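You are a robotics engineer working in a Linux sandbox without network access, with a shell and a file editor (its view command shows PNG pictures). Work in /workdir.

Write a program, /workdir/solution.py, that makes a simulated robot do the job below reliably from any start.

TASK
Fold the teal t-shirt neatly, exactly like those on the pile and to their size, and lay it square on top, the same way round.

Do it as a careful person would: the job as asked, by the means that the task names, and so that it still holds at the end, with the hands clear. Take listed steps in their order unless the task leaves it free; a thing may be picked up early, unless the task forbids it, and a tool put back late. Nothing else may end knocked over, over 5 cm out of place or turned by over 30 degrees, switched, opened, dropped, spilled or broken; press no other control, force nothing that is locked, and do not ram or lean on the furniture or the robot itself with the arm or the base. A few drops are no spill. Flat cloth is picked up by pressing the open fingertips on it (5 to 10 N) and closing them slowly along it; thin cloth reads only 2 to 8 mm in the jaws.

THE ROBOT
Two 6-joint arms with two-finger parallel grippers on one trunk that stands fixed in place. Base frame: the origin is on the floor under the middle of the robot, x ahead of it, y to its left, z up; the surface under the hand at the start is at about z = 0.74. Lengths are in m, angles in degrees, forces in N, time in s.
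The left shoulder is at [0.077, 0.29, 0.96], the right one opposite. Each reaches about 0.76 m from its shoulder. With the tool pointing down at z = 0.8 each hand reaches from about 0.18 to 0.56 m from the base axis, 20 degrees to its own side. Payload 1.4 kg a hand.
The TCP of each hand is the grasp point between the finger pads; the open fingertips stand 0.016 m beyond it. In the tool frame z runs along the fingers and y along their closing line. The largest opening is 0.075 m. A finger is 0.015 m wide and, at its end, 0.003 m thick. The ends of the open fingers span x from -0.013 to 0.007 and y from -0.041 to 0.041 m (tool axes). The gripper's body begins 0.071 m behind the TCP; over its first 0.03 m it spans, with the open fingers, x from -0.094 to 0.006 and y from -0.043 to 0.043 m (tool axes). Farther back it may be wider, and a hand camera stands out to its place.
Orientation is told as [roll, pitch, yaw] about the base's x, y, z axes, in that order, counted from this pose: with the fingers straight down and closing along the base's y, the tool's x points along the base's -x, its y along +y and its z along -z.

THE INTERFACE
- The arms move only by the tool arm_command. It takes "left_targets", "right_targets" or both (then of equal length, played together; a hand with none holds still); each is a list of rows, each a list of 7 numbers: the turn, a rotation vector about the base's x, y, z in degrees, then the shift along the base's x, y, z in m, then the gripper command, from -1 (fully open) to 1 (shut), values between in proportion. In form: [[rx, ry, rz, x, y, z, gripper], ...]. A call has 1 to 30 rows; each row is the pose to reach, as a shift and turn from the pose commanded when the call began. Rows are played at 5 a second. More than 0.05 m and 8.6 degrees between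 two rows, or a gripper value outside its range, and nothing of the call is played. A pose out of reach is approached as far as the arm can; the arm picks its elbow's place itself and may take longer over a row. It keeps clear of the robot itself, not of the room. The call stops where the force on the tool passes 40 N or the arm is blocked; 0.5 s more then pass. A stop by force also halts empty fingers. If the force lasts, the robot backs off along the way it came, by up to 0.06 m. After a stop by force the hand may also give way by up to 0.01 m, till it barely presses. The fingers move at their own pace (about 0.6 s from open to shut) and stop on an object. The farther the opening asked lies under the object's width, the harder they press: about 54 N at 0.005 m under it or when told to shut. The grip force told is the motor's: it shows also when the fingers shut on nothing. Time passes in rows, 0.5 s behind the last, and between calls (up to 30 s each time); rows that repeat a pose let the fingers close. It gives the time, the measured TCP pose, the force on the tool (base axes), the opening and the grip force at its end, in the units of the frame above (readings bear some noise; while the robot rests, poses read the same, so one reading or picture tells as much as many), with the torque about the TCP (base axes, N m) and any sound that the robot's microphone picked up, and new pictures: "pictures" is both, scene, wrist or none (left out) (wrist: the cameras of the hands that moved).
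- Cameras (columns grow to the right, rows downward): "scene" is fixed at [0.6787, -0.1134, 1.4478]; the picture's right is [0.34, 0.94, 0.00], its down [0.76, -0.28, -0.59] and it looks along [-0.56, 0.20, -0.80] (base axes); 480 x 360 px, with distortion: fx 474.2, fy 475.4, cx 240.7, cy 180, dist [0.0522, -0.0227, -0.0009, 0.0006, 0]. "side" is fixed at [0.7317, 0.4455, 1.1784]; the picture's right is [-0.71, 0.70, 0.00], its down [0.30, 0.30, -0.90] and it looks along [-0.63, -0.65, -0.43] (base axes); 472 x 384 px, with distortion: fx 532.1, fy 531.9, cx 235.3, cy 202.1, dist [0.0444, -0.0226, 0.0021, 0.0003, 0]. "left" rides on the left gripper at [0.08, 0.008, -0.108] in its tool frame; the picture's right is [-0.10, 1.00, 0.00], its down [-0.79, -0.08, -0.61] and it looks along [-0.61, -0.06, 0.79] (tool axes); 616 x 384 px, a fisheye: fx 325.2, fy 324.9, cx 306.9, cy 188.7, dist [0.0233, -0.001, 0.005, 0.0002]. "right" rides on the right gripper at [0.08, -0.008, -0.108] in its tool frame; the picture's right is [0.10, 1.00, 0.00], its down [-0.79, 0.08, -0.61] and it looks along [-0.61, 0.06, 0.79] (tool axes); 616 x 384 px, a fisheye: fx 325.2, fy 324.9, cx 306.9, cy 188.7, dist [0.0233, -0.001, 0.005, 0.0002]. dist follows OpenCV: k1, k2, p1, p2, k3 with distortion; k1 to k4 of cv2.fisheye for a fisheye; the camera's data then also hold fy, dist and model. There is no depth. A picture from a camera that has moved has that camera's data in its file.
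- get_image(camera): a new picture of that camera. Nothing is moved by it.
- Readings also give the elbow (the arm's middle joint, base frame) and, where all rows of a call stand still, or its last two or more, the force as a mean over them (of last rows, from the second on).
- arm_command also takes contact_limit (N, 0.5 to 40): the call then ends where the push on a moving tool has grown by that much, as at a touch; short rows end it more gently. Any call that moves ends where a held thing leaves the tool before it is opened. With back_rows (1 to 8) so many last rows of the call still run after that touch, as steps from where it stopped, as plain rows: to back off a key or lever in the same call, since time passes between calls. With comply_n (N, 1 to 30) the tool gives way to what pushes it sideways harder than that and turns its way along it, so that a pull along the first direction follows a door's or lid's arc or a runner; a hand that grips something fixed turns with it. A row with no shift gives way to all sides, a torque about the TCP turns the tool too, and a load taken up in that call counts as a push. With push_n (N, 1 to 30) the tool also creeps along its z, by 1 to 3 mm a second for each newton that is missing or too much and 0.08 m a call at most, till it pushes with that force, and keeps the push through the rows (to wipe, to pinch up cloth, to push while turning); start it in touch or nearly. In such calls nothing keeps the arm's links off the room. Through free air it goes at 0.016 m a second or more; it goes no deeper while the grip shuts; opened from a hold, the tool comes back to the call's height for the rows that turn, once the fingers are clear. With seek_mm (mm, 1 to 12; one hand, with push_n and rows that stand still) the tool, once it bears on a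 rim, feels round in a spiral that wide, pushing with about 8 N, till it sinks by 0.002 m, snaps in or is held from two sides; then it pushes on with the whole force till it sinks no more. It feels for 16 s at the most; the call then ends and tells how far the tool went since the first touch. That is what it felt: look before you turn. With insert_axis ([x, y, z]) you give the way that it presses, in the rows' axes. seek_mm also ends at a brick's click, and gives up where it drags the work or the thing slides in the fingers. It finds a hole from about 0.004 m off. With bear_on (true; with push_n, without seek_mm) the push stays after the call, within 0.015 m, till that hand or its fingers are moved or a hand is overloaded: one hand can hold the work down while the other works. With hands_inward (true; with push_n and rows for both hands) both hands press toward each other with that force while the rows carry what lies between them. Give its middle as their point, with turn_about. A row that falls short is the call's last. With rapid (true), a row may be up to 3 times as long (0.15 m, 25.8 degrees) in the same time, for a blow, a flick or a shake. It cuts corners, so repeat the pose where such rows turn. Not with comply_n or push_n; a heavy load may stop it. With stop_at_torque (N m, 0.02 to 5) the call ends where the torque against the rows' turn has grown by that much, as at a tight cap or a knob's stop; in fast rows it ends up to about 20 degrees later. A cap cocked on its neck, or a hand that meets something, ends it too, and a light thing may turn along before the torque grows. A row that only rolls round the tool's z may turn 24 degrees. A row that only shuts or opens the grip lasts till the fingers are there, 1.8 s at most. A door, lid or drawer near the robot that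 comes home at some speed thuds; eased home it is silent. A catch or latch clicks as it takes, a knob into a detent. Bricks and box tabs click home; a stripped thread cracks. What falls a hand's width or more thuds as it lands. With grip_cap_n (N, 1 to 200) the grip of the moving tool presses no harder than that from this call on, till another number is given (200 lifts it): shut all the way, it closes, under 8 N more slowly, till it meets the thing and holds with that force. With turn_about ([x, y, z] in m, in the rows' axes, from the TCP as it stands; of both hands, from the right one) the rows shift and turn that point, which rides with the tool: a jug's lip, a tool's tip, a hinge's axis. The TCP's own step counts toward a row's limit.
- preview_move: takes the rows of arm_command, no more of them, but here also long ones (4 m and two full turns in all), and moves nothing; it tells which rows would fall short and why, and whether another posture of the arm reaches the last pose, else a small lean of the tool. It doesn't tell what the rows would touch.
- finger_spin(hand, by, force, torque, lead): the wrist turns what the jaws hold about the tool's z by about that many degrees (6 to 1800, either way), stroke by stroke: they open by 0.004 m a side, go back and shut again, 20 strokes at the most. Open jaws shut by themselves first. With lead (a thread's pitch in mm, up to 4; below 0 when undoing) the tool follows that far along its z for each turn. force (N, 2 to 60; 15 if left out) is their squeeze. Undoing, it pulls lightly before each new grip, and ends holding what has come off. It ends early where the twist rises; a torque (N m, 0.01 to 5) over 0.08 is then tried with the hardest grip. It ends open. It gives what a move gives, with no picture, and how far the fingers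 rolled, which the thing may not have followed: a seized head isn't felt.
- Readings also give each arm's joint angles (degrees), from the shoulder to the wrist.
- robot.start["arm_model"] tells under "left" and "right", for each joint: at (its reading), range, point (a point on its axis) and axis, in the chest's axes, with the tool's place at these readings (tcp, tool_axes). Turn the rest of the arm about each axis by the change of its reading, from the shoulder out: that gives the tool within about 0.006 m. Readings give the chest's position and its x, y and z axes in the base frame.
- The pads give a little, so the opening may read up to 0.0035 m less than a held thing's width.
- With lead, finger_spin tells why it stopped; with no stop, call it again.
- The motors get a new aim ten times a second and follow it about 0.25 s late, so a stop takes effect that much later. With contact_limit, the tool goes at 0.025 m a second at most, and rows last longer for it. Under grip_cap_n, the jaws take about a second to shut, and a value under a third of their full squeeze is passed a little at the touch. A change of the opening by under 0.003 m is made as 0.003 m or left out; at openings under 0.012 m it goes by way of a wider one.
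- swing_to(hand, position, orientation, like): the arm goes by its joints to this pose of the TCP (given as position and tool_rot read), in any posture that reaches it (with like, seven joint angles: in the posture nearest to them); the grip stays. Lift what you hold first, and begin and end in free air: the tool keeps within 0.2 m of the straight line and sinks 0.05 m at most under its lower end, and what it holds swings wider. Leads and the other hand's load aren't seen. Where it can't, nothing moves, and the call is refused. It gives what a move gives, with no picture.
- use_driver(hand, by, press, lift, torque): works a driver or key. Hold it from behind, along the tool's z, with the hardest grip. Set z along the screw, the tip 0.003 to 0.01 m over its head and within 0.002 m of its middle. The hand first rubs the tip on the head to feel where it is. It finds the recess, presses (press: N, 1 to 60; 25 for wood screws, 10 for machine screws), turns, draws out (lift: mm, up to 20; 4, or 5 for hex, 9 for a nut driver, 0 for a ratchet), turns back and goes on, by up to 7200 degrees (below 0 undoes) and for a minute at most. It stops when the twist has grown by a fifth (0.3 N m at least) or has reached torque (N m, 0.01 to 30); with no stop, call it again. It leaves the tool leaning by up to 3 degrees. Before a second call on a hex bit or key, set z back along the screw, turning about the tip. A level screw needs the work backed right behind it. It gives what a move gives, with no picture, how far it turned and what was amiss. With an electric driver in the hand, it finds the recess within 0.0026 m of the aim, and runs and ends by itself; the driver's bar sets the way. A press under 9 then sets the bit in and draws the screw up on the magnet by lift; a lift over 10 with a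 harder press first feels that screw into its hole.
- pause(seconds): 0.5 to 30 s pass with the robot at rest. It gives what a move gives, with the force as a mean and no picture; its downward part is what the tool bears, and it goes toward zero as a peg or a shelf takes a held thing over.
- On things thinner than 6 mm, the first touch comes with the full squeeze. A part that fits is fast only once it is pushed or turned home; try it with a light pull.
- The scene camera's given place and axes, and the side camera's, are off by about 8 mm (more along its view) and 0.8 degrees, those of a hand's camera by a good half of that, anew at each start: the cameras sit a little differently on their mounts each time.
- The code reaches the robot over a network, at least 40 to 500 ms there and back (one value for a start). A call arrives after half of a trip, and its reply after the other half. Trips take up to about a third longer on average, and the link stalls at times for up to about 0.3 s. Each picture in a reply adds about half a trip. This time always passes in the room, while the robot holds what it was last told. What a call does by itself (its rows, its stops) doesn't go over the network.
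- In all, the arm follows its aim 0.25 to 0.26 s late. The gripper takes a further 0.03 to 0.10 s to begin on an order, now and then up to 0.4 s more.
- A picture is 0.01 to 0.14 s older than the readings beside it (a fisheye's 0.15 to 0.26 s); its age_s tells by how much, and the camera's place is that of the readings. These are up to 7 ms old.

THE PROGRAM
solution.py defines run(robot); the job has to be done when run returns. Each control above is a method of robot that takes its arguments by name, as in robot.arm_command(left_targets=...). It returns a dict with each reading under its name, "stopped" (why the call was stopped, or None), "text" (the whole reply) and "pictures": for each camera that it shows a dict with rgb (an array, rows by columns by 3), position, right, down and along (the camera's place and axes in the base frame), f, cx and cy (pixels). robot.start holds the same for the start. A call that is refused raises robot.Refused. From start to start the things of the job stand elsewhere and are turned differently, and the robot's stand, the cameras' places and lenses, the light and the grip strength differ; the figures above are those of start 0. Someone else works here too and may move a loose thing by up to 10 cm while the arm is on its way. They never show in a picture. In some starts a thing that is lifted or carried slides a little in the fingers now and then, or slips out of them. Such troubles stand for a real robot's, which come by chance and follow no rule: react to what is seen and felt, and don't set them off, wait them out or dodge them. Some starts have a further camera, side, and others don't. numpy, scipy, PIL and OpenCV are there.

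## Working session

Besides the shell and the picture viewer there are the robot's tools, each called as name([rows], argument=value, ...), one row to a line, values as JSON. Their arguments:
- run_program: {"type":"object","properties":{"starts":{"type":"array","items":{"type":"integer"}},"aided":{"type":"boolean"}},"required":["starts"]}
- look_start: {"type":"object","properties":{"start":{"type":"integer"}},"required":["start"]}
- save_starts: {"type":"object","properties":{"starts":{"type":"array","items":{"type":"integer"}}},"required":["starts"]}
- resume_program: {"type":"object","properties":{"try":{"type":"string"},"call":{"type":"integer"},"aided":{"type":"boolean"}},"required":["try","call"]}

Start 0 reads:
t: 0.0
left_position: [0.307, 0.1302, 0.9764]
left_tool_rot: [-0.3, 0.2, 0.0]
left_contact_force: [-0.6, 0.2, -0.1]
left_wrist_torque: [-0.02, 0.05, -0.01]
left_gripper_width: 0.075
left_grip_force: 0.1
left_joint angles: [30.1, 14.2, 0.0, 89.4, 76.4, 89.6, 30.2]
left_elbow: [0.133, 0.257, 1.216]
right_position: [0.318, -0.0981, 0.953]
right_tool_rot: [0.6, -0.1, 0.1]
right_contact_force: [0.4, 0.0, -0.1]
right_wrist_torque: [0.01, -0.02, 0.01]
right_gripper_width: 0.075
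right_grip_force: 0.1
right_joint angles: [33.6, 19.9, 0.0, 87.2, 72.5, 89.5, 33.5]
right_elbow: [0.152, -0.2391, 1.208]
chest position: [0.0, 0.0002, 0.9601]
chest axes: [[1.0, 0.0, 0.0], [0.0, 1.0, 0.0], [0.0, 0.0, 1.0]]
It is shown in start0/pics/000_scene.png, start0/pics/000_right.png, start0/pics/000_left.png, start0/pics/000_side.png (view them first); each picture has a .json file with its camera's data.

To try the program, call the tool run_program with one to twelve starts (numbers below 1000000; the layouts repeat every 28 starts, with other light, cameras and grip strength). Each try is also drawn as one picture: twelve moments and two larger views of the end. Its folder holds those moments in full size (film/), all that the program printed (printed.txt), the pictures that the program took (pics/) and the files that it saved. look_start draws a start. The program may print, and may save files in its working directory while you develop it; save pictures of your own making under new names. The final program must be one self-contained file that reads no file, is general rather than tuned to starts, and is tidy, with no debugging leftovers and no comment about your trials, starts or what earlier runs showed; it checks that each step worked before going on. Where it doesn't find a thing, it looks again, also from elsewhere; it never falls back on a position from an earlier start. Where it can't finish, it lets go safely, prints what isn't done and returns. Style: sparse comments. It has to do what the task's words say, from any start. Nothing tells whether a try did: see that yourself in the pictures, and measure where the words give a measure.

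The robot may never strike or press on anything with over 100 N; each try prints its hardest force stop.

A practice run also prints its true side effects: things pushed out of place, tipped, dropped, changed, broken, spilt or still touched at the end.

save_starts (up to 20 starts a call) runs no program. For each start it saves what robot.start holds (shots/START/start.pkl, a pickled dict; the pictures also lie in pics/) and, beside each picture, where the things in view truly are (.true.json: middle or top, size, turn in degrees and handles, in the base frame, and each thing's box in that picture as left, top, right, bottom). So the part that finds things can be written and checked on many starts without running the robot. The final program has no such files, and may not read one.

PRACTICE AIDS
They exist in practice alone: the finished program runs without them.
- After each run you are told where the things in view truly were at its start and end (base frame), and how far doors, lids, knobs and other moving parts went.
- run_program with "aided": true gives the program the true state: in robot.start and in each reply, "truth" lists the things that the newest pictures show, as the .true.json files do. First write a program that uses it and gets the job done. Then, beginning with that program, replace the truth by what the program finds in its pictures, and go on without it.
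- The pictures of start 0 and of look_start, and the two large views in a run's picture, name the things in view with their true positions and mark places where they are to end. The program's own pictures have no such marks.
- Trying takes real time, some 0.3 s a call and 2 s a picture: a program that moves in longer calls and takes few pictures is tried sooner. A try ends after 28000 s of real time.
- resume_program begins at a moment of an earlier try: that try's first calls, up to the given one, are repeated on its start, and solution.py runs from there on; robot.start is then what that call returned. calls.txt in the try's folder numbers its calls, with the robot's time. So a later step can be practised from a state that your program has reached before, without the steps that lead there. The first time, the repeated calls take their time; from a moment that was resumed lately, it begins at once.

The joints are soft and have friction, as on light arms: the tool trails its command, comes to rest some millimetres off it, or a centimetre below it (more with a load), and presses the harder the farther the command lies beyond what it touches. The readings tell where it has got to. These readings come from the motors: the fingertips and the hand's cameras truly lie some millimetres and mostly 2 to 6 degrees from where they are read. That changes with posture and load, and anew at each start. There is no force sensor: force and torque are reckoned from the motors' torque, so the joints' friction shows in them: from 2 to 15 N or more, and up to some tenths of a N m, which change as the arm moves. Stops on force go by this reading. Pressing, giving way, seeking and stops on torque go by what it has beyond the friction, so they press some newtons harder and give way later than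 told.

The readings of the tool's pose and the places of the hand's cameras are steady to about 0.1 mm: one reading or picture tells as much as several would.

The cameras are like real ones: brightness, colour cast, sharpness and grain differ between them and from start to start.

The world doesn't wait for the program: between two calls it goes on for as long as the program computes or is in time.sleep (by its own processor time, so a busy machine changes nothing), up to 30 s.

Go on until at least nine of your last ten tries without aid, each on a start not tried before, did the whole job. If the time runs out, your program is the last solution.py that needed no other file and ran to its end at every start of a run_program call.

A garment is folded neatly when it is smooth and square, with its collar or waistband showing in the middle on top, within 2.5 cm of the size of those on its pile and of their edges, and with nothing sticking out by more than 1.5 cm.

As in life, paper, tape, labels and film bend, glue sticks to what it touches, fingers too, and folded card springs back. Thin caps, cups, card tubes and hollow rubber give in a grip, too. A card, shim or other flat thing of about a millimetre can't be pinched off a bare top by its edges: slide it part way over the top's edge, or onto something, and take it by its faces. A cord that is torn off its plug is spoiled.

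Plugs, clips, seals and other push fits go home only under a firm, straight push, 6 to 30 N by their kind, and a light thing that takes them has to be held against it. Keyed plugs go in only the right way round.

```bash
cd /workdir; ls -laR . | head -50; cat start0/pics/*.json; nproc; python3 -c "import sys, numpy, scipy, cv2, PIL; print(sys.version, numpy.__version__, scipy.__version__, cv2.__version__, PIL.__version__)"
```

```text
.:
total 16
drwxr-xr-x  4 agent agent 4096 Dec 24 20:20 .
drwxr-xr-x 22 root  root  4096 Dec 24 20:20 ..
drwxr-xr-x  2 agent agent 4096 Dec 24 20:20 pics
drwxr-xr-x  3 agent agent 4096 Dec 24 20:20 start0

./pics:
total 8
drwxr-xr-x 2 agent agent 4096 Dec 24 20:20 .
drwxr-xr-x 4 agent agent 4096 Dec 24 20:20 ..

./start0:
total 12
drwxr-xr-x 3 agent agent 4096 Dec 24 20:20 .
drwxr-xr-x 4 agent agent 4096 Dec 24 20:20 ..
drwxr-xr-x 2 agent agent 4096 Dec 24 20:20 pics

./start0/pics:
total 1124
drwxr-xr-x 2 agent agent   4096 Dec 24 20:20 .
drwxr-xr-x 3 agent agent   4096 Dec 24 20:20 ..
-rw-r--r-- 1 agent agent    274 Jan  1  1970 000_left.json
-rw-r--r-- 1 agent agent 304341 Jan  1  1970 000_left.png
-rw-r--r-- 1 agent agent    272 Jan  1  1970 000_right.json
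-rw-r--r-- 1 agent agent 300385 Jan  1  1970 000_right.png
-rw-r--r-- 1 agent agent    277 Jan  1  1970 000_scene.json
-rw-r--r-- 1 agent agent 230310 Jan  1  1970 000_scene.png
-rw-r--r-- 1 agent agent    275 Jan  1  1970 000_side.json
-rw-r--r-- 1 agent agent 279045 Jan  1  1970 000_side.png
{"position": [0.2291, 0.1381, 1.0854], "right": [0.0985, 0.9951, -0.0055], "down": [0.7891, -0.0746, 0.6098], "along": [0.6064, -0.0644, -0.7926], "f": 325.2, "cx": 306.9, "cy": 188.7, "fy": 324.9, "dist": [0.0233, -0.001, 0.005, 0.0002], "model": "fisheye", "age_s": 0.163}{"position": [0.2371, -0.106, 1.0604], "right": [-0.0979, 0.9952, 0.0103], "down": [0.7867, 0.0711, 0.6134], "along": [0.6097, 0.0682, -0.7897], "f": 325.2, "cx": 306.9, "cy": 188.7, "fy": 324.9, "dist": [0.0233, -0.001, 0.005, 0.0002], "model": "fisheye", "age_s": 0.214}{"position": [0.6787, -0.1134, 1.4478], "right": [0.3445, 0.9388, 0.0], "down": [0.7551, -0.2771, -0.5942], "along": [-0.5578, 0.2047, -0.8043], "f": 474.2, "cx": 240.7, "cy": 180.0, "fy": 475.4, "dist": [0.0522, -0.0227, -0.0009, 0.0006, 0], "model": "radial", "age_s": 0.101}{"position": [0.7317, 0.4455, 1.1784], "right": [-0.714, 0.7001, 0.0], "down": [0.2985, 0.3045, -0.9045], "along": [-0.6333, -0.6459, -0.4264], "f": 532.1, "cx": 235.3, "cy": 202.1, "fy": 531.9, "dist": [0.0444, -0.0226, 0.0021, 0.0003, 0], "model": "radial", "age_s": 0.113}2
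3.13.15 (main, Aug  5 2026, 12:25:43) [GCC 15.3.0] 2.3.5 1.16.1 4.12.0 12.3.0
```

View /workdir/start0/pics/000_scene.png

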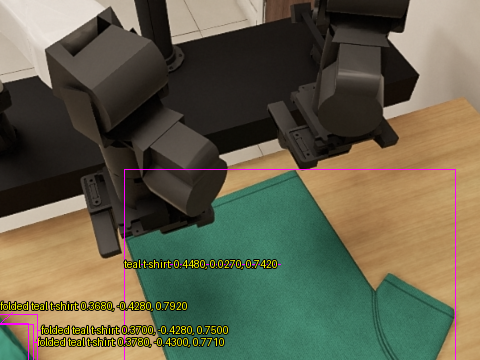

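View /workdir/start0/pics/000_side.png

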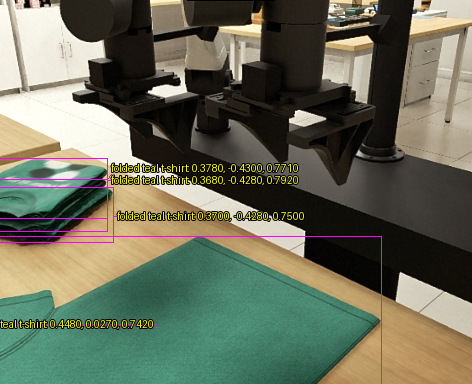

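View /workdir/start0/pics/000_left.png

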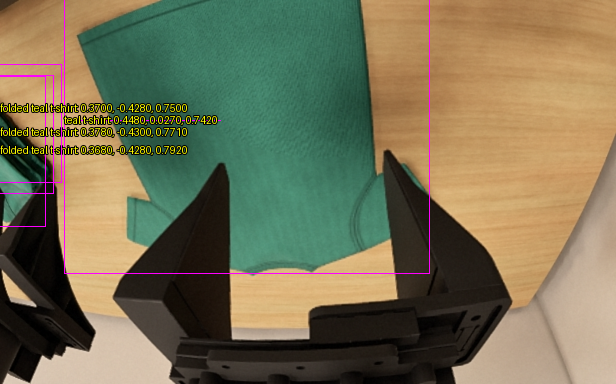

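View /workdir/start0/pics/000_right.png

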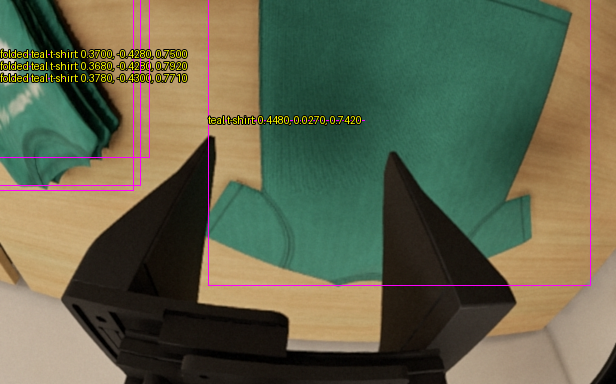

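save_starts(starts=[0,1,2,3,4,5,6,7,8,9,10,11,12,13])

```text
shots/0: start.pkl, pics/000_scene.true.json, pics/000_right.true.json, pics/000_left.true.json, pics/000_side.true.json
shots/1: start.pkl, pics/000_scene.true.json, pics/000_right.true.json, pics/000_left.true.json, pics/000_side.true.json
shots/2: start.pkl, pics/000_scene.true.json, pics/000_right.true.json, pics/000_left.true.json, pics/000_side.true.json
shots/3: start.pkl, pics/000_scene.true.json, pics/000_right.true.json, pics/000_left.true.json, pics/000_side.true.json
shots/4: start.pkl, pics/000_scene.true.json, pics/000_right.true.json, pics/000_left.true.json, pics/000_side.true.json
shots/5: start.pkl, pics/000_scene.true.json, pics/000_right.true.json, pics/000_left.true.json, pics/000_side.true.json
shots/6: start.pkl, pics/000_scene.true.json, pics/000_right.true.json, pics/000_left.true.json, pics/000_side.true.json
shots/7: start.pkl, pics/000_scene.true.json, pics/000_right.true.json, pics/000_left.true.json, pics/000_side.true.json
shots/8: start.pkl, pics/000_scene.true.json, pics/000_right.true.json, pics/000_left.true.json, pics/000_side.true.json
shots/9: start.pkl, pics/000_scene.true.json, pics/000_right.true.json, pics/000_left.true.json, pics/000_side.true.json
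shots/10: start.pkl, pics/000_scene.true.json, pics/000_right.true.json, pics/000_left.true.json, pics/000_side.true.json
shots/11: start.pkl, pics/000_scene.true.json, pics/000_right.true.json, pics/000_left.true.json, pics/000_side.true.json
shots/12: start.pkl, pics/000_scene.true.json, pics/000_right.true.json, pics/000_left.true.json, pics/000_side.true.json
shots/13: start.pkl, pics/000_scene.true.json, pics/000_right.true.json, pics/000_left.true.json, pics/000_side.true.json
```

look_start(start=1)

```text
t: 0.0
left_position: [0.3229, 0.2269, 1.0107]
left_tool_rot: [-0.1, 0.0, 0.0]
left_contact_force: [-0.4, 0.3, -0.5]
left_wrist_torque: [0.0, 0.02, 0.01]
left_gripper_width: 0.0751
left_grip_force: 0.1
left_joint angles: [13.3, 9.8, 0.0, 86.9, 83.3, 89.9, 13.3]
left_elbow: [0.123, 0.285, 1.2202]
right_position: [0.2707, -0.0421, 0.953]
right_tool_rot: [0.0, -0.5, 0.1]
right_contact_force: [0.0, 0.1, 0.3]
right_wrist_torque: [-0.02, -0.03, -0.02]
right_gripper_width: 0.0751
right_grip_force: 0.0
right_joint angles: [45.6, 19.8, 0.0, 87.3, 72.5, 90.4, 45.4]
right_elbow: [0.137, -0.2218, 1.208]
chest position: [0.0, -0.0001, 0.9601]
chest axes: [[1.0, -0.0004, 0.0], [0.0004, 1.0, 0.0], [0.0, 0.0, 1.0]]
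pictures: runs/002_start1/pics/000_scene.png, runs/002_start1/pics/000_right.png, runs/002_start1/pics/000_left.png, runs/002_start1/pics/000_side.png
```

```bash
cd /workdir; cat shots/0/pics/000_right.true.json; echo; cat shots/1/pics/000_right.true.json; echo; python3 -c "
import pickle
d=pickle.load(open('shots/0/start.pkl','rb'))
for k,v in d.items():
    if k=='pictures':
        for c,p in v.items(): print(c,{a:(b if a!='rgb' else b.shape) for a,b in p.items()})
    else: print(k,':',v)
"
```

```text
{"time_s": 0.0, "things": [{"name": "teal t-shirt", "centre": [0.448, 0.027, 0.742], "corners": [[0.228, -0.154, 0.742], [0.58, -0.217, 0.743], [0.545, 0.287, 0.743], [0.206, 0.178, 0.742]], "top_z": 0.748, "own_corners": [[0.228, -0.154, 0.742], [0.206, 0.178, 0.742], [0.545, 0.287, 0.743], [0.58, -0.217, 0.743]], "lies_open": 1.0, "neck": [0.65, 0.041, 0.742], "box": [208, -43, 590, 285]}, {"name": "folded teal t-shirt", "centre": [0.368, -0.428, 0.792], "size": [0.189, 0.229, 0.021], "yaw": -64.0, "tilt": 0, "foot_top_z": [0.782, 0.802], "box": [-67, -54, 133, 190]}, {"name": "folded teal t-shirt", "centre": [0.378, -0.43, 0.771], "size": [0.189, 0.229, 0.021], "yaw": -63.0, "tilt": 0, "foot_top_z": [0.758, 0.783], "box": [-14, -46, 140, 185]}, {"name": "folded teal t-shirt", "centre": [0.37, -0.428, 0.75], "size": [0.189, 0.229, 0.021], "yaw": -66.0, "tilt": 0, "foot_top_z": [0.738, 0.762], "box": [-8, -52, 149, 157]}]}
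{"time_s": 0.0, "things": [{"name": "teal t-shirt", "centre": [0.503, 0.077, 0.742], "corners": [[0.309, -0.132, 0.742], [0.665, -0.148, 0.743], [0.566, 0.347, 0.743], [0.243, 0.195, 0.742]], "top_z": 0.748, "own_corners": [[0.309, -0.132, 0.742], [0.243, 0.195, 0.742], [0.566, 0.347, 0.743], [0.665, -0.148, 0.743]], "lies_open": 1.0, "neck": [0.702, 0.117, 0.742], "box": [204, 75, 522, 317]}, {"name": "folded teal t-shirt", "centre": [0.385, -0.306, 0.792], "size": [0.189, 0.229, 0.021], "yaw": -118.0, "tilt": 0, "foot_top_z": [0.782, 0.802], "box": [2, 4, 164, 233]}, {"name": "folded teal t-shirt", "centre": [0.391, -0.308, 0.771], "size": [0.189, 0.229, 0.021], "yaw": -117.0, "tilt": 0, "foot_top_z": [0.758, 0.783], "box": [21, 7, 167, 224]}, {"name": "folded teal t-shirt", "centre": [0.388, -0.301, 0.75], "size": [0.189, 0.229, 0.021], "yaw": -119.0, "tilt": 0, "foot_top_z": [0.738, 0.762], "box": [35, 2, 182, 213]}]}
stopped : None
text : t: 0.0
left_position: [0.307, 0.1302, 0.9764]
left_tool_rot: [-0.3, 0.2, 0.0]
left_contact_force: [-0.6, 0.2, -0.1]
left_wrist_torque: [-0.02, 0.05, -0.01]
left_gripper_width: 0.075
left_grip_force: 0.1
left_joint angles: [30.1, 14.2, 0.0, 89.4, 76.4, 89.6, 30.2]
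left_elbow: [0.133, 0.257, 1.216]
right_position: [0.318, -0.0981, 0.953]
right_tool_rot: [0.6, -0.1, 0.1]
right_contact_force: [0.4, 0.0, -0.1]
right_wrist_torque: [0.01, -0.02, 0.01]
right_gripper_width: 0.075
right_grip_force: 0.1
right_joint angles: [33.6, 19.9, 0.0, 87.2, 72.5, 89.5, 33.5]
right_elbow: [0.152, -0.2391, 1.208]
chest position: [0.0, 0.0002, 0.9601]
chest axes: [[1.0, 0.0, 0.0], [0.0, 1.0, 0.0], [0.0, 0.0, 1.0]]
t : 0.0
left_position : [0.307, 0.1302, 0.9764]
left_tool_rot : [-0.3, 0.2, 0.0]
left_contact_force : [-0.6, 0.2, -0.1]
left_wrist_torque : [-0.02, 0.05, -0.01]
left_gripper_width : 0.075
left_grip_force : 0.1
left_joint angles : [30.1, 14.2, 0.0, 89.4, 76.4, 89.6, 30.2]
left_elbow : [0.133, 0.257, 1.216]
right_position : [0.318, -0.0981, 0.953]
right_tool_rot : [0.6, -0.1, 0.1]
right_contact_force : [0.4, 0.0, -0.1]
right_wrist_torque : [0.01, -0.02, 0.01]
right_gripper_width : 0.075
right_grip_force : 0.1
right_joint angles : [33.6, 19.9, 0.0, 87.2, 72.5, 89.5, 33.5]
right_elbow : [0.152, -0.2391, 1.208]
chest position : [0.0, 0.0002, 0.9601]
chest axes : [[1.0, 0.0, 0.0], [0.0, 1.0, 0.0], [0.0, 0.0, 1.0]]
scene {'position': array([ 0.6787, -0.1134,  1.4478]), 'right': array([0.3445, 0.9388, 0.    ]), 'down': array([ 0.7551, -0.2771, -0.5942]), 'along': array([-0.5578,  0.2047, -0.8043]), 'f': 474.2, 'cx': 240.7, 'cy': 180.0, 'fy': 475.4, 'dist': array([ 0.0522, -0.0227, -0.0009,  0.0006,  0.    ]), 'model': 'radial', 'age_s': 0.101, 'rgb': (360, 480, 3)}
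right {'position': array([ 0.2371, -0.106 ,  1.0604]), 'right': array([-0.0979,  0.9952,  0.0103]), 'down': array([0.7867, 0.0711, 0.6134]), 'along': array([ 0.6097,  0.0682, -0.7897]), 'f': 325.2, 'cx': 306.9, 'cy': 188.7, 'fy': 324.9, 'dist': array([ 0.0233, -0.001 ,  0.005 ,  0.0002]), 'model': 'fisheye', 'age_s': 0.214, 'rgb': (384, 616, 3)}
left {'position': array([0.2291, 0.1381, 1.0854]), 'right': array([ 0.0985,  0.9951, -0.0055]), 'down': array([ 0.7891, -0.0746,  0.6098]), 'along': array([ 0.6064, -0.0644, -0.7926]), 'f': 325.2, 'cx': 306.9, 'cy': 188.7, 'fy': 324.9, 'dist': array([ 0.0233, -0.001 ,  0.005 ,  0.0002]), 'model': 'fisheye', 'age_s': 0.163, 'rgb': (384, 616, 3)}
side {'position': array([0.7317, 0.4455, 1.1784]), 'right': array([-0.714 ,  0.7001,  0.    ]), 'down': array([ 0.2985,  0.3045, -0.9045]), 'along': array([-0.6333, -0.6459, -0.4264]), 'f': 532.1, 'cx': 235.3, 'cy': 202.1, 'fy': 531.9, 'dist': array([ 0.0444, -0.0226,  0.0021,  0.0003,  0.    ]), 'model': 'radial', 'age_s': 0.113, 'rgb': (384, 472, 3)}
arm_model : {'left': {'at': [30.12, 14.19, 0.0, 89.4, 76.39, 89.64, 30.15], 'range': [[-148.0, 173.0], [-88.0, 118.0], [0.0, 0.0], [2.0, 175.0], [-88.0, 88.0], [2.0, 178.0], [-118.0, 118.0]], 'point': [[0.06, 0.3, -0.0409], [0.0773, 0.2899, 0.0], [0.0773, 0.2899, 0.0], [0.1333, 0.2575, 0.2559], [0.3515, 0.1309, 0.2567], [0.3857, 0.1111, 0.1827], [0.3514, 0.1307, 0.1474]], 'axis': [[0.0, 0.0, -1.0], [0.5018, 0.865, 0.0], [0.0, 0.0, 0.0], [0.5018, 0.865, 0.0], [0.5018, 0.865, 0.0], [0.865, -0.5018, 0.0003], [0.0029, 0.0056, 1.0]], 'slides': [False, False, False, False, False, False, False], 'tcp': [0.307, 0.13, 0.0165], 'tool_axes': [[-1.0, -0.0006, 0.0029], [-0.0006, 1.0, -0.0056], [-0.0029, -0.0056, -1.0]]}, 'right': {'at': [33.57, 19.95, 0.0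, 87.16, 72.51, 89.54, 33.45], 'range': [[-148.0, 173.0], [-88.0, 118.0], [0.0, 0.0], [2.0, 175.0], [-88.0, 88.0], [2.0, 178.0], [-118.0, 118.0]], 'point': [[0.06, -0.3, -0.0409], [0.0767, -0.2889, 0.0], [0.0767, -0.2889, 0.0], [0.1517, -0.2391, 0.2482], [0.3615, -0.0999, 0.2334], [0.3948, -0.0778, 0.1597], [0.362, -0.0993, 0.1241]], 'axis': [[0.0, 0.0, 1.0], [-0.5529, 0.8332, 0.0], [0.0, 0.0, 0.0], [-0.5529, 0.8332, 0.0], [-0.5529, 0.8332, 0.0], [-0.8332, -0.5529, -0.0066], [0.0011, 0.0103, -0.9999]], 'slides': [False, False, False, False, False, False, False], 'tcp': [0.3181, -0.098, -0.0069], 'tool_axes': [[-1.0, -0.002, -0.0011], [-0.0021, 0.9999, 0.0103], [0.0011, 0.0103, -0.9999]]}}
```

save_starts(starts=[14,15,16,17,18,19,20,21,22,23,24,25,26,27])

```text
shots/14: start.pkl, pics/000_scene.true.json, pics/000_right.true.json, pics/000_left.true.json, pics/000_side.true.json
shots/15: start.pkl, pics/000_scene.true.json, pics/000_right.true.json, pics/000_left.true.json, pics/000_side.true.json
shots/16: start.pkl, pics/000_scene.true.json, pics/000_right.true.json, pics/000_left.true.json, pics/000_side.true.json
shots/17: start.pkl, pics/000_scene.true.json, pics/000_right.true.json, pics/000_left.true.json, pics/000_side.true.json
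shots/18: start.pkl, pics/000_scene.true.json, pics/000_right.true.json, pics/000_left.true.json, pics/000_side.true.json
shots/19: start.pkl, pics/000_scene.true.json, pics/000_right.true.json, pics/000_left.true.json, pics/000_side.true.json
shots/20: start.pkl, pics/000_scene.true.json, pics/000_right.true.json, pics/000_left.true.json, pics/000_side.true.json
shots/21: start.pkl, pics/000_scene.true.json, pics/000_right.true.json, pics/000_left.true.json, pics/000_side.true.json
shots/22: start.pkl, pics/000_scene.true.json, pics/000_right.true.json, pics/000_left.true.json, pics/000_side.true.json
shots/23: start.pkl, pics/000_scene.true.json, pics/000_right.true.json, pics/000_left.true.json, pics/000_side.true.json
shots/24: start.pkl, pics/000_scene.true.json, pics/000_right.true.json, pics/000_left.true.json, pics/000_side.true.json
shots/25: start.pkl, pics/000_scene.true.json, pics/000_right.true.json, pics/000_left.true.json, pics/000_side.true.json
shots/26: start.pkl, pics/000_scene.true.json, pics/000_right.true.json, pics/000_left.true.json, pics/000_side.true.json
shots/27: start.pkl, pics/000_scene.true.json, pics/000_right.true.json, pics/000_left.true.json, pics/000_side.true.json
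```

```bash
cd /workdir; cat > lay.py <<'E'
import json,glob,pickle,numpy as np,os
for s in range(28):
    th={}
    d=pickle.load(open(f'shots/{s}/start.pkl','rb'))
    piles=[]
    sh=None
    for f in glob.glob(f'shots/{s}/pics/*.true.json'):
        t=json.load(open(f))['things']
        for x in t:
            if x['name']=='teal t-shirt' or 'neck' in x: sh=x
            else:
                k=(x['name'],tuple(x['centre']))
                if k not in th: th[k]=x
    c=np.array(sh['own_corners']); n=np.array(sh['neck'])
    hm=(c[0]+c[1])/2
    ax=n-hm
    print(s, sh['name'],'c',sh['centre'],'hem',np.round(hm,3)[:2],'W %.3f'%np.linalg.norm(c[0]-c[1]),'L %.3f'%np.linalg.norm(ax),'span %.3f'%np.linalg.norm(c[2]-c[3]),'ang %.0f'%np.degrees(np.arctan2(ax[1],ax[0])), list(d['pictures'].keys()), d['chest position'])
    for k,x in sorted(th.items(),key=lambda kv:-kv[0][1][2])[:1]:
        print('      ',len(th),{a:b for a,b in x.items() if a!='box'}, set(k[0] for k in th))
E
python3 lay.py
```

```text
0 teal t-shirt c [0.448, 0.027, 0.742] hem [0.217 0.012] W 0.333 L 0.434 span 0.505 ang 4 ['scene', 'right', 'left', 'side'] [0.0, 0.0002, 0.9601]
       3 {'name': 'folded teal t-shirt', 'centre': [0.368, -0.428, 0.792], 'size': [0.189, 0.229, 0.021], 'yaw': -64.0, 'tilt': 0, 'foot_top_z': [0.782, 0.802]} {'folded teal t-shirt'}
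1 teal t-shirt c [0.503, 0.077, 0.742] hem [0.276 0.032] W 0.334 L 0.434 span 0.505 ang 11 ['scene', 'right', 'left', 'side'] [0.0, -0.0001, 0.9601]
       3 {'name': 'folded teal t-shirt', 'centre': [0.385, -0.306, 0.792], 'size': [0.189, 0.229, 0.021], 'yaw': -118.0, 'tilt': 0, 'foot_top_z': [0.782, 0.802]} {'folded teal t-shirt'}
2 teal t-shirt c [0.555, 0.153, 0.742] hem [0.326 0.118] W 0.333 L 0.435 span 0.505 ang 9 ['scene', 'right', 'left', 'side'] [0.0001, -0.0, 0.96]
       3 {'name': 'folded teal t-shirt', 'centre': [0.562, -0.273, 0.792], 'size': [0.189, 0.229, 0.021], 'yaw': -106.0, 'tilt': 0, 'foot_top_z': [0.782, 0.802]} {'folded teal t-shirt'}
3 teal t-shirt c [0.432, 0.071, 0.742] hem [0.201 0.091] W 0.333 L 0.435 span 0.505 ang -5 ['scene', 'right', 'left', 'side'] [-0.0, 0.0, 0.96]
       3 {'name': 'folded teal t-shirt', 'centre': [0.345, -0.4, 0.792], 'size': [0.189, 0.229, 0.021], 'yaw': -115.0, 'tilt': 0, 'foot_top_z': [0.782, 0.802]} {'folded teal t-shirt'}
4 teal t-shirt c [0.507, 0.106, 0.742] hem [0.277 0.132] W 0.333 L 0.435 span 0.505 ang -7 ['scene', 'right', 'left', 'side'] [-0.0001, 0.0002, 0.9601]
       3 {'name': 'folded teal t-shirt', 'centre': [0.398, -0.348, 0.792], 'size': [0.189, 0.229, 0.021], 'yaw': -78.0, 'tilt': 0, 'foot_top_z': [0.782, 0.802]} {'folded teal t-shirt'}
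5 teal t-shirt c [0.485, 0.113, 0.742] hem [0.254 0.112] W 0.333 L 0.435 span 0.504 ang 0 ['scene', 'right', 'left', 'side'] [0.0, 0.0001, 0.9601]
       3 {'name': 'folded teal t-shirt', 'centre': [0.334, -0.321, 0.792], 'size': [0.189, 0.229, 0.021], 'yaw': -74.0, 'tilt': 0, 'foot_top_z': [0.782, 0.802]} {'folded teal t-shirt'}
6 teal t-shirt c [0.513, -0.094, 0.742] hem [ 0.282 -0.096] W 0.333 L 0.435 span 0.505 ang 1 ['scene', 'right', 'left', 'side'] [-0.0, -0.0, 0.96]
       1 {'name': 'folded teal t-shirt', 'centre': [0.525, -0.467, 0.792], 'size': [0.189, 0.229, 0.021], 'yaw': -84.0, 'tilt': 0, 'foot_top_z': [0.782, 0.802]} {'folded teal t-shirt'}
7 teal t-shirt c [0.464, 0.094, 0.742] hem [0.239 0.038] W 0.333 L 0.435 span 0.505 ang 14 ['scene', 'right', 'left', 'side'] [0.0001, 0.0001, 0.96]
       3 {'name': 'folded teal t-shirt', 'centre': [0.432, -0.331, 0.792], 'size': [0.189, 0.229, 0.021], 'yaw': -116.0, 'tilt': 0, 'foot_top_z': [0.782, 0.802]} {'folded teal t-shirt'}
8 teal t-shirt c [0.537, 0.097, 0.742] hem [0.307 0.07 ] W 0.333 L 0.435 span 0.504 ang 7 ['scene', 'right', 'left', 'side'] [-0.0, -0.0, 0.9601]
       3 {'name': 'folded teal t-shirt', 'centre': [0.505, -0.303, 0.792], 'size': [0.189, 0.229, 0.021], 'yaw': -98.0, 'tilt': 0, 'foot_top_z': [0.782, 0.802]} {'folded teal t-shirt'}
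9 teal t-shirt c [0.464, 0.131, 0.742] hem [0.234 0.109] W 0.334 L 0.434 span 0.505 ang 6 ['scene', 'right', 'left', 'side'] [-0.0, -0.0001, 0.96]
       3 {'name': 'folded teal t-shirt', 'centre': [0.523, -0.334, 0.792], 'size': [0.189, 0.229, 0.021], 'yaw': -98.0, 'tilt': 0, 'foot_top_z': [0.782, 0.802]} {'folded teal t-shirt'}
10 teal t-shirt c [0.484, 0.074, 0.742] hem [0.263 0.144] W 0.332 L 0.434 span 0.504 ang -17 ['scene', 'right', 'left', 'side'] [-0.0001, -0.0001, 0.96]
       3 {'name': 'folded teal t-shirt', 'centre': [0.34, -0.431, 0.792], 'size': [0.189, 0.229, 0.021], 'yaw': -76.0, 'tilt': 0, 'foot_top_z': [0.782, 0.802]} {'folded teal t-shirt'}
11 teal t-shirt c [0.457, 0.138, 0.742] hem [0.233 0.08 ] W 0.333 L 0.434 span 0.505 ang 15 ['scene', 'right', 'left', 'side'] [0.0001, 0.0001, 0.9599]
       3 {'name': 'folded teal t-shirt', 'centre': [0.4, -0.312, 0.792], 'size': [0.189, 0.229, 0.021], 'yaw': -107.0, 'tilt': 0, 'foot_top_z': [0.782, 0.802]} {'folded teal t-shirt'}
12 teal t-shirt c [0.48, -0.055, 0.742] hem [ 0.248 -0.061] W 0.333 L 0.435 span 0.505 ang 1 ['scene', 'right', 'left', 'side'] [0.0, -0.0, 0.96]
       3 {'name': 'folded teal t-shirt', 'centre': [0.416, -0.481, 0.792], 'size': [0.189, 0.229, 0.021], 'yaw': -84.0, 'tilt': 0, 'foot_top_z': [0.782, 0.802]} {'folded teal t-shirt'}
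13 teal t-shirt c [0.474, 0.005, 0.742] hem [0.243 0.022] W 0.333 L 0.434 span 0.505 ang -4 ['scene', 'right', 'left', 'side'] [0.0002, -0.0002, 0.96]
       3 {'name': 'folded teal t-shirt', 'centre': [0.479, -0.452, 0.792], 'size': [0.189, 0.229, 0.021], 'yaw': -64.0, 'tilt': 0, 'foot_top_z': [0.782, 0.802]} {'folded teal t-shirt'}
14 teal t-shirt c [0.477, -0.042, 0.742] hem [ 0.246 -0.061] W 0.333 L 0.434 span 0.505 ang 5 ['scene', 'right', 'left', 'side'] [-0.0, -0.0001, 0.9601]
       3 {'name': 'folded teal t-shirt', 'centre': [0.459, -0.471, 0.792], 'size': [0.189, 0.229, 0.021], 'yaw': -96.0, 'tilt': 0, 'foot_top_z': [0.782, 0.802]} {'folded teal t-shirt'}
15 teal t-shirt c [0.476, 0.078, 0.742] hem [0.25 0.13] W 0.334 L 0.435 span 0.505 ang -13 ['scene', 'right', 'left', 'side'] [-0.0001, -0.0001, 0.9602]
       3 {'name': 'folded teal t-shirt', 'centre': [0.399, -0.346, 0.792], 'size': [0.189, 0.229, 0.021], 'yaw': -87.0, 'tilt': 0, 'foot_top_z': [0.782, 0.802]} {'folded teal t-shirt'}
16 teal t-shirt c [0.574, 0.123, 0.742] hem [0.346 0.084] W 0.334 L 0.434 span 0.505 ang 9 ['scene', 'right', 'left', 'side'] [0.0, -0.0001, 0.9598]
       1 {'name': 'folded teal t-shirt', 'centre': [0.559, -0.318, 0.792], 'size': [0.189, 0.229, 0.021], 'yaw': -67.0, 'tilt': 0, 'foot_top_z': [0.782, 0.802]} {'folded teal t-shirt'}
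17 teal t-shirt c [0.448, 0.002, 0.742] hem [0.218 0.023] W 0.333 L 0.434 span 0.504 ang -5 ['scene', 'right', 'left', 'side'] [0.0001, 0.0, 0.96]
       3 {'name': 'folded teal t-shirt', 'centre': [0.407, -0.444, 0.792], 'size': [0.189, 0.229, 0.021], 'yaw': -76.0, 'tilt': 0, 'foot_top_z': [0.782, 0.802]} {'folded teal t-shirt'}
18 teal t-shirt c [0.487, 0.001, 0.742] hem [ 0.264 -0.06 ] W 0.333 L 0.435 span 0.505 ang 15 ['scene', 'right', 'left', 'side'] [-0.0, 0.0001, 0.9601]
       3 {'name': 'folded teal t-shirt', 'centre': [0.435, -0.43, 0.792], 'size': [0.189, 0.229, 0.021], 'yaw': -65.0, 'tilt': 0, 'foot_top_z': [0.782, 0.802]} {'folded teal t-shirt'}
19 teal t-shirt c [0.486, -0.007, 0.742] hem [0.256 0.016] W 0.333 L 0.434 span 0.506 ang -6 ['scene', 'right', 'left', 'side'] [-0.0001, -0.0001, 0.9601]
       3 {'name': 'folded teal t-shirt', 'centre': [0.295, -0.397, 0.792], 'size': [0.189, 0.229, 0.021], 'yaw': -90.0, 'tilt': 0, 'foot_top_z': [0.782, 0.802]} {'folded teal t-shirt'}
20 teal t-shirt c [0.458, 0.11, 0.742] hem [0.23 0.15] W 0.332 L 0.435 span 0.505 ang -10 ['scene', 'right', 'left', 'side'] [-0.0, 0.0, 0.9601]
       3 {'name': 'folded teal t-shirt', 'centre': [0.356, -0.314, 0.792], 'size': [0.189, 0.229, 0.021], 'yaw': -99.0, 'tilt': 0, 'foot_top_z': [0.782, 0.802]} {'folded teal t-shirt'}
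21 teal t-shirt c [0.516, 0.046, 0.742] hem [0.284 0.049] W 0.332 L 0.435 span 0.504 ang -1 ['scene', 'right', 'left', 'side'] [0.0, -0.0003, 0.96]
       3 {'name': 'folded teal t-shirt', 'centre': [0.482, -0.425, 0.792], 'size': [0.189, 0.229, 0.021], 'yaw': -104.0, 'tilt': 0, 'foot_top_z': [0.782, 0.802]} {'folded teal t-shirt'}
22 teal t-shirt c [0.519, 0.052, 0.742] hem [0.289 0.032] W 0.332 L 0.434 span 0.504 ang 5 ['scene', 'right', 'left', 'side'] [0.0001, 0.0, 0.9599]
       3 {'name': 'folded teal t-shirt', 'centre': [0.488, -0.308, 0.792], 'size': [0.189, 0.229, 0.021], 'yaw': -85.0, 'tilt': 0, 'foot_top_z': [0.782, 0.802]} {'folded teal t-shirt'}
23 teal t-shirt c [0.537, 0.06, 0.742] hem [0.316 0.13 ] W 0.334 L 0.434 span 0.505 ang -18 ['scene', 'right', 'left', 'side'] [0.0001, 0.0001, 0.9601]
       3 {'name': 'folded teal t-shirt', 'centre': [0.377, -0.344, 0.792], 'size': [0.189, 0.229, 0.021], 'yaw': -91.0, 'tilt': 0, 'foot_top_z': [0.782, 0.802]} {'folded teal t-shirt'}
24 teal t-shirt c [0.49, 0.125, 0.742] hem [0.258 0.116] W 0.333 L 0.435 span 0.505 ang 2 ['scene', 'right', 'left', 'side'] [-0.0, -0.0, 0.96]
       3 {'name': 'folded teal t-shirt', 'centre': [0.476, -0.351, 0.792], 'size': [0.189, 0.229, 0.021], 'yaw': -117.0, 'tilt': 0, 'foot_top_z': [0.782, 0.802]} {'folded teal t-shirt'}
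25 teal t-shirt c [0.423, -0.094, 0.742] hem [ 0.195 -0.134] W 0.334 L 0.434 span 0.504 ang 10 ['scene', 'right', 'left', 'side'] [-0.0, -0.0, 0.9599]
       3 {'name': 'folded teal t-shirt', 'centre': [0.469, -0.533, 0.792], 'size': [0.189, 0.229, 0.021], 'yaw': -109.0, 'tilt': 0, 'foot_top_z': [0.782, 0.802]} {'folded teal t-shirt'}
26 teal t-shirt c [0.44, 0.122, 0.742] hem [0.21  0.099] W 0.334 L 0.434 span 0.505 ang 6 ['scene', 'right', 'left', 'side'] [-0.0001, -0.0001, 0.9599]
       3 {'name': 'folded teal t-shirt', 'centre': [0.401, -0.319, 0.792], 'size': [0.189, 0.229, 0.021], 'yaw': -110.0, 'tilt': 0, 'foot_top_z': [0.782, 0.802]} {'folded teal t-shirt'}
27 teal t-shirt c [0.494, -0.035, 0.742] hem [ 0.268 -0.084] W 0.333 L 0.434 span 0.504 ang 12 ['scene', 'right', 'left', 'side'] [0.0, 0.0, 0.96]
       3 {'name': 'folded teal t-shirt', 'centre': [0.453, -0.531, 0.792], 'size': [0.189, 0.229, 0.021], 'yaw': -67.0, 'tilt': 0, 'foot_top_z': [0.782, 0.802]} {'folded teal t-shirt'}
```

```bash
cd /workdir; cat > mont.py <<'E'
import pickle,numpy as np,cv2,sys
for cam in ['scene','right','left','side']:
    ims=[]
    for s in range(28):
        d=pickle.load(open(f'shots/{s}/start.pkl','rb'))
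        if cam in d['pictures']:
            im=cv2.resize(d['pictures'][cam]['rgb'],(320,220),interpolation=cv2.INTER_AREA)[:,:,::-1].copy()
        else: im=np.zeros((220,320,3),np.uint8)
        cv2.putText(im,str(s),(5,20),0,0.7,(0,255,255),2)
        ims.append(im)
    ims+= [np.zeros((220,320,3),np.uint8)]*2
    cv2.imwrite(f'/tmp/m_{cam}.png',np.vstack([np.hstack(ims[i*5:i*5+5]) for i in range(6)]))
E
python3 mont.py
```

```text
(no output)
```

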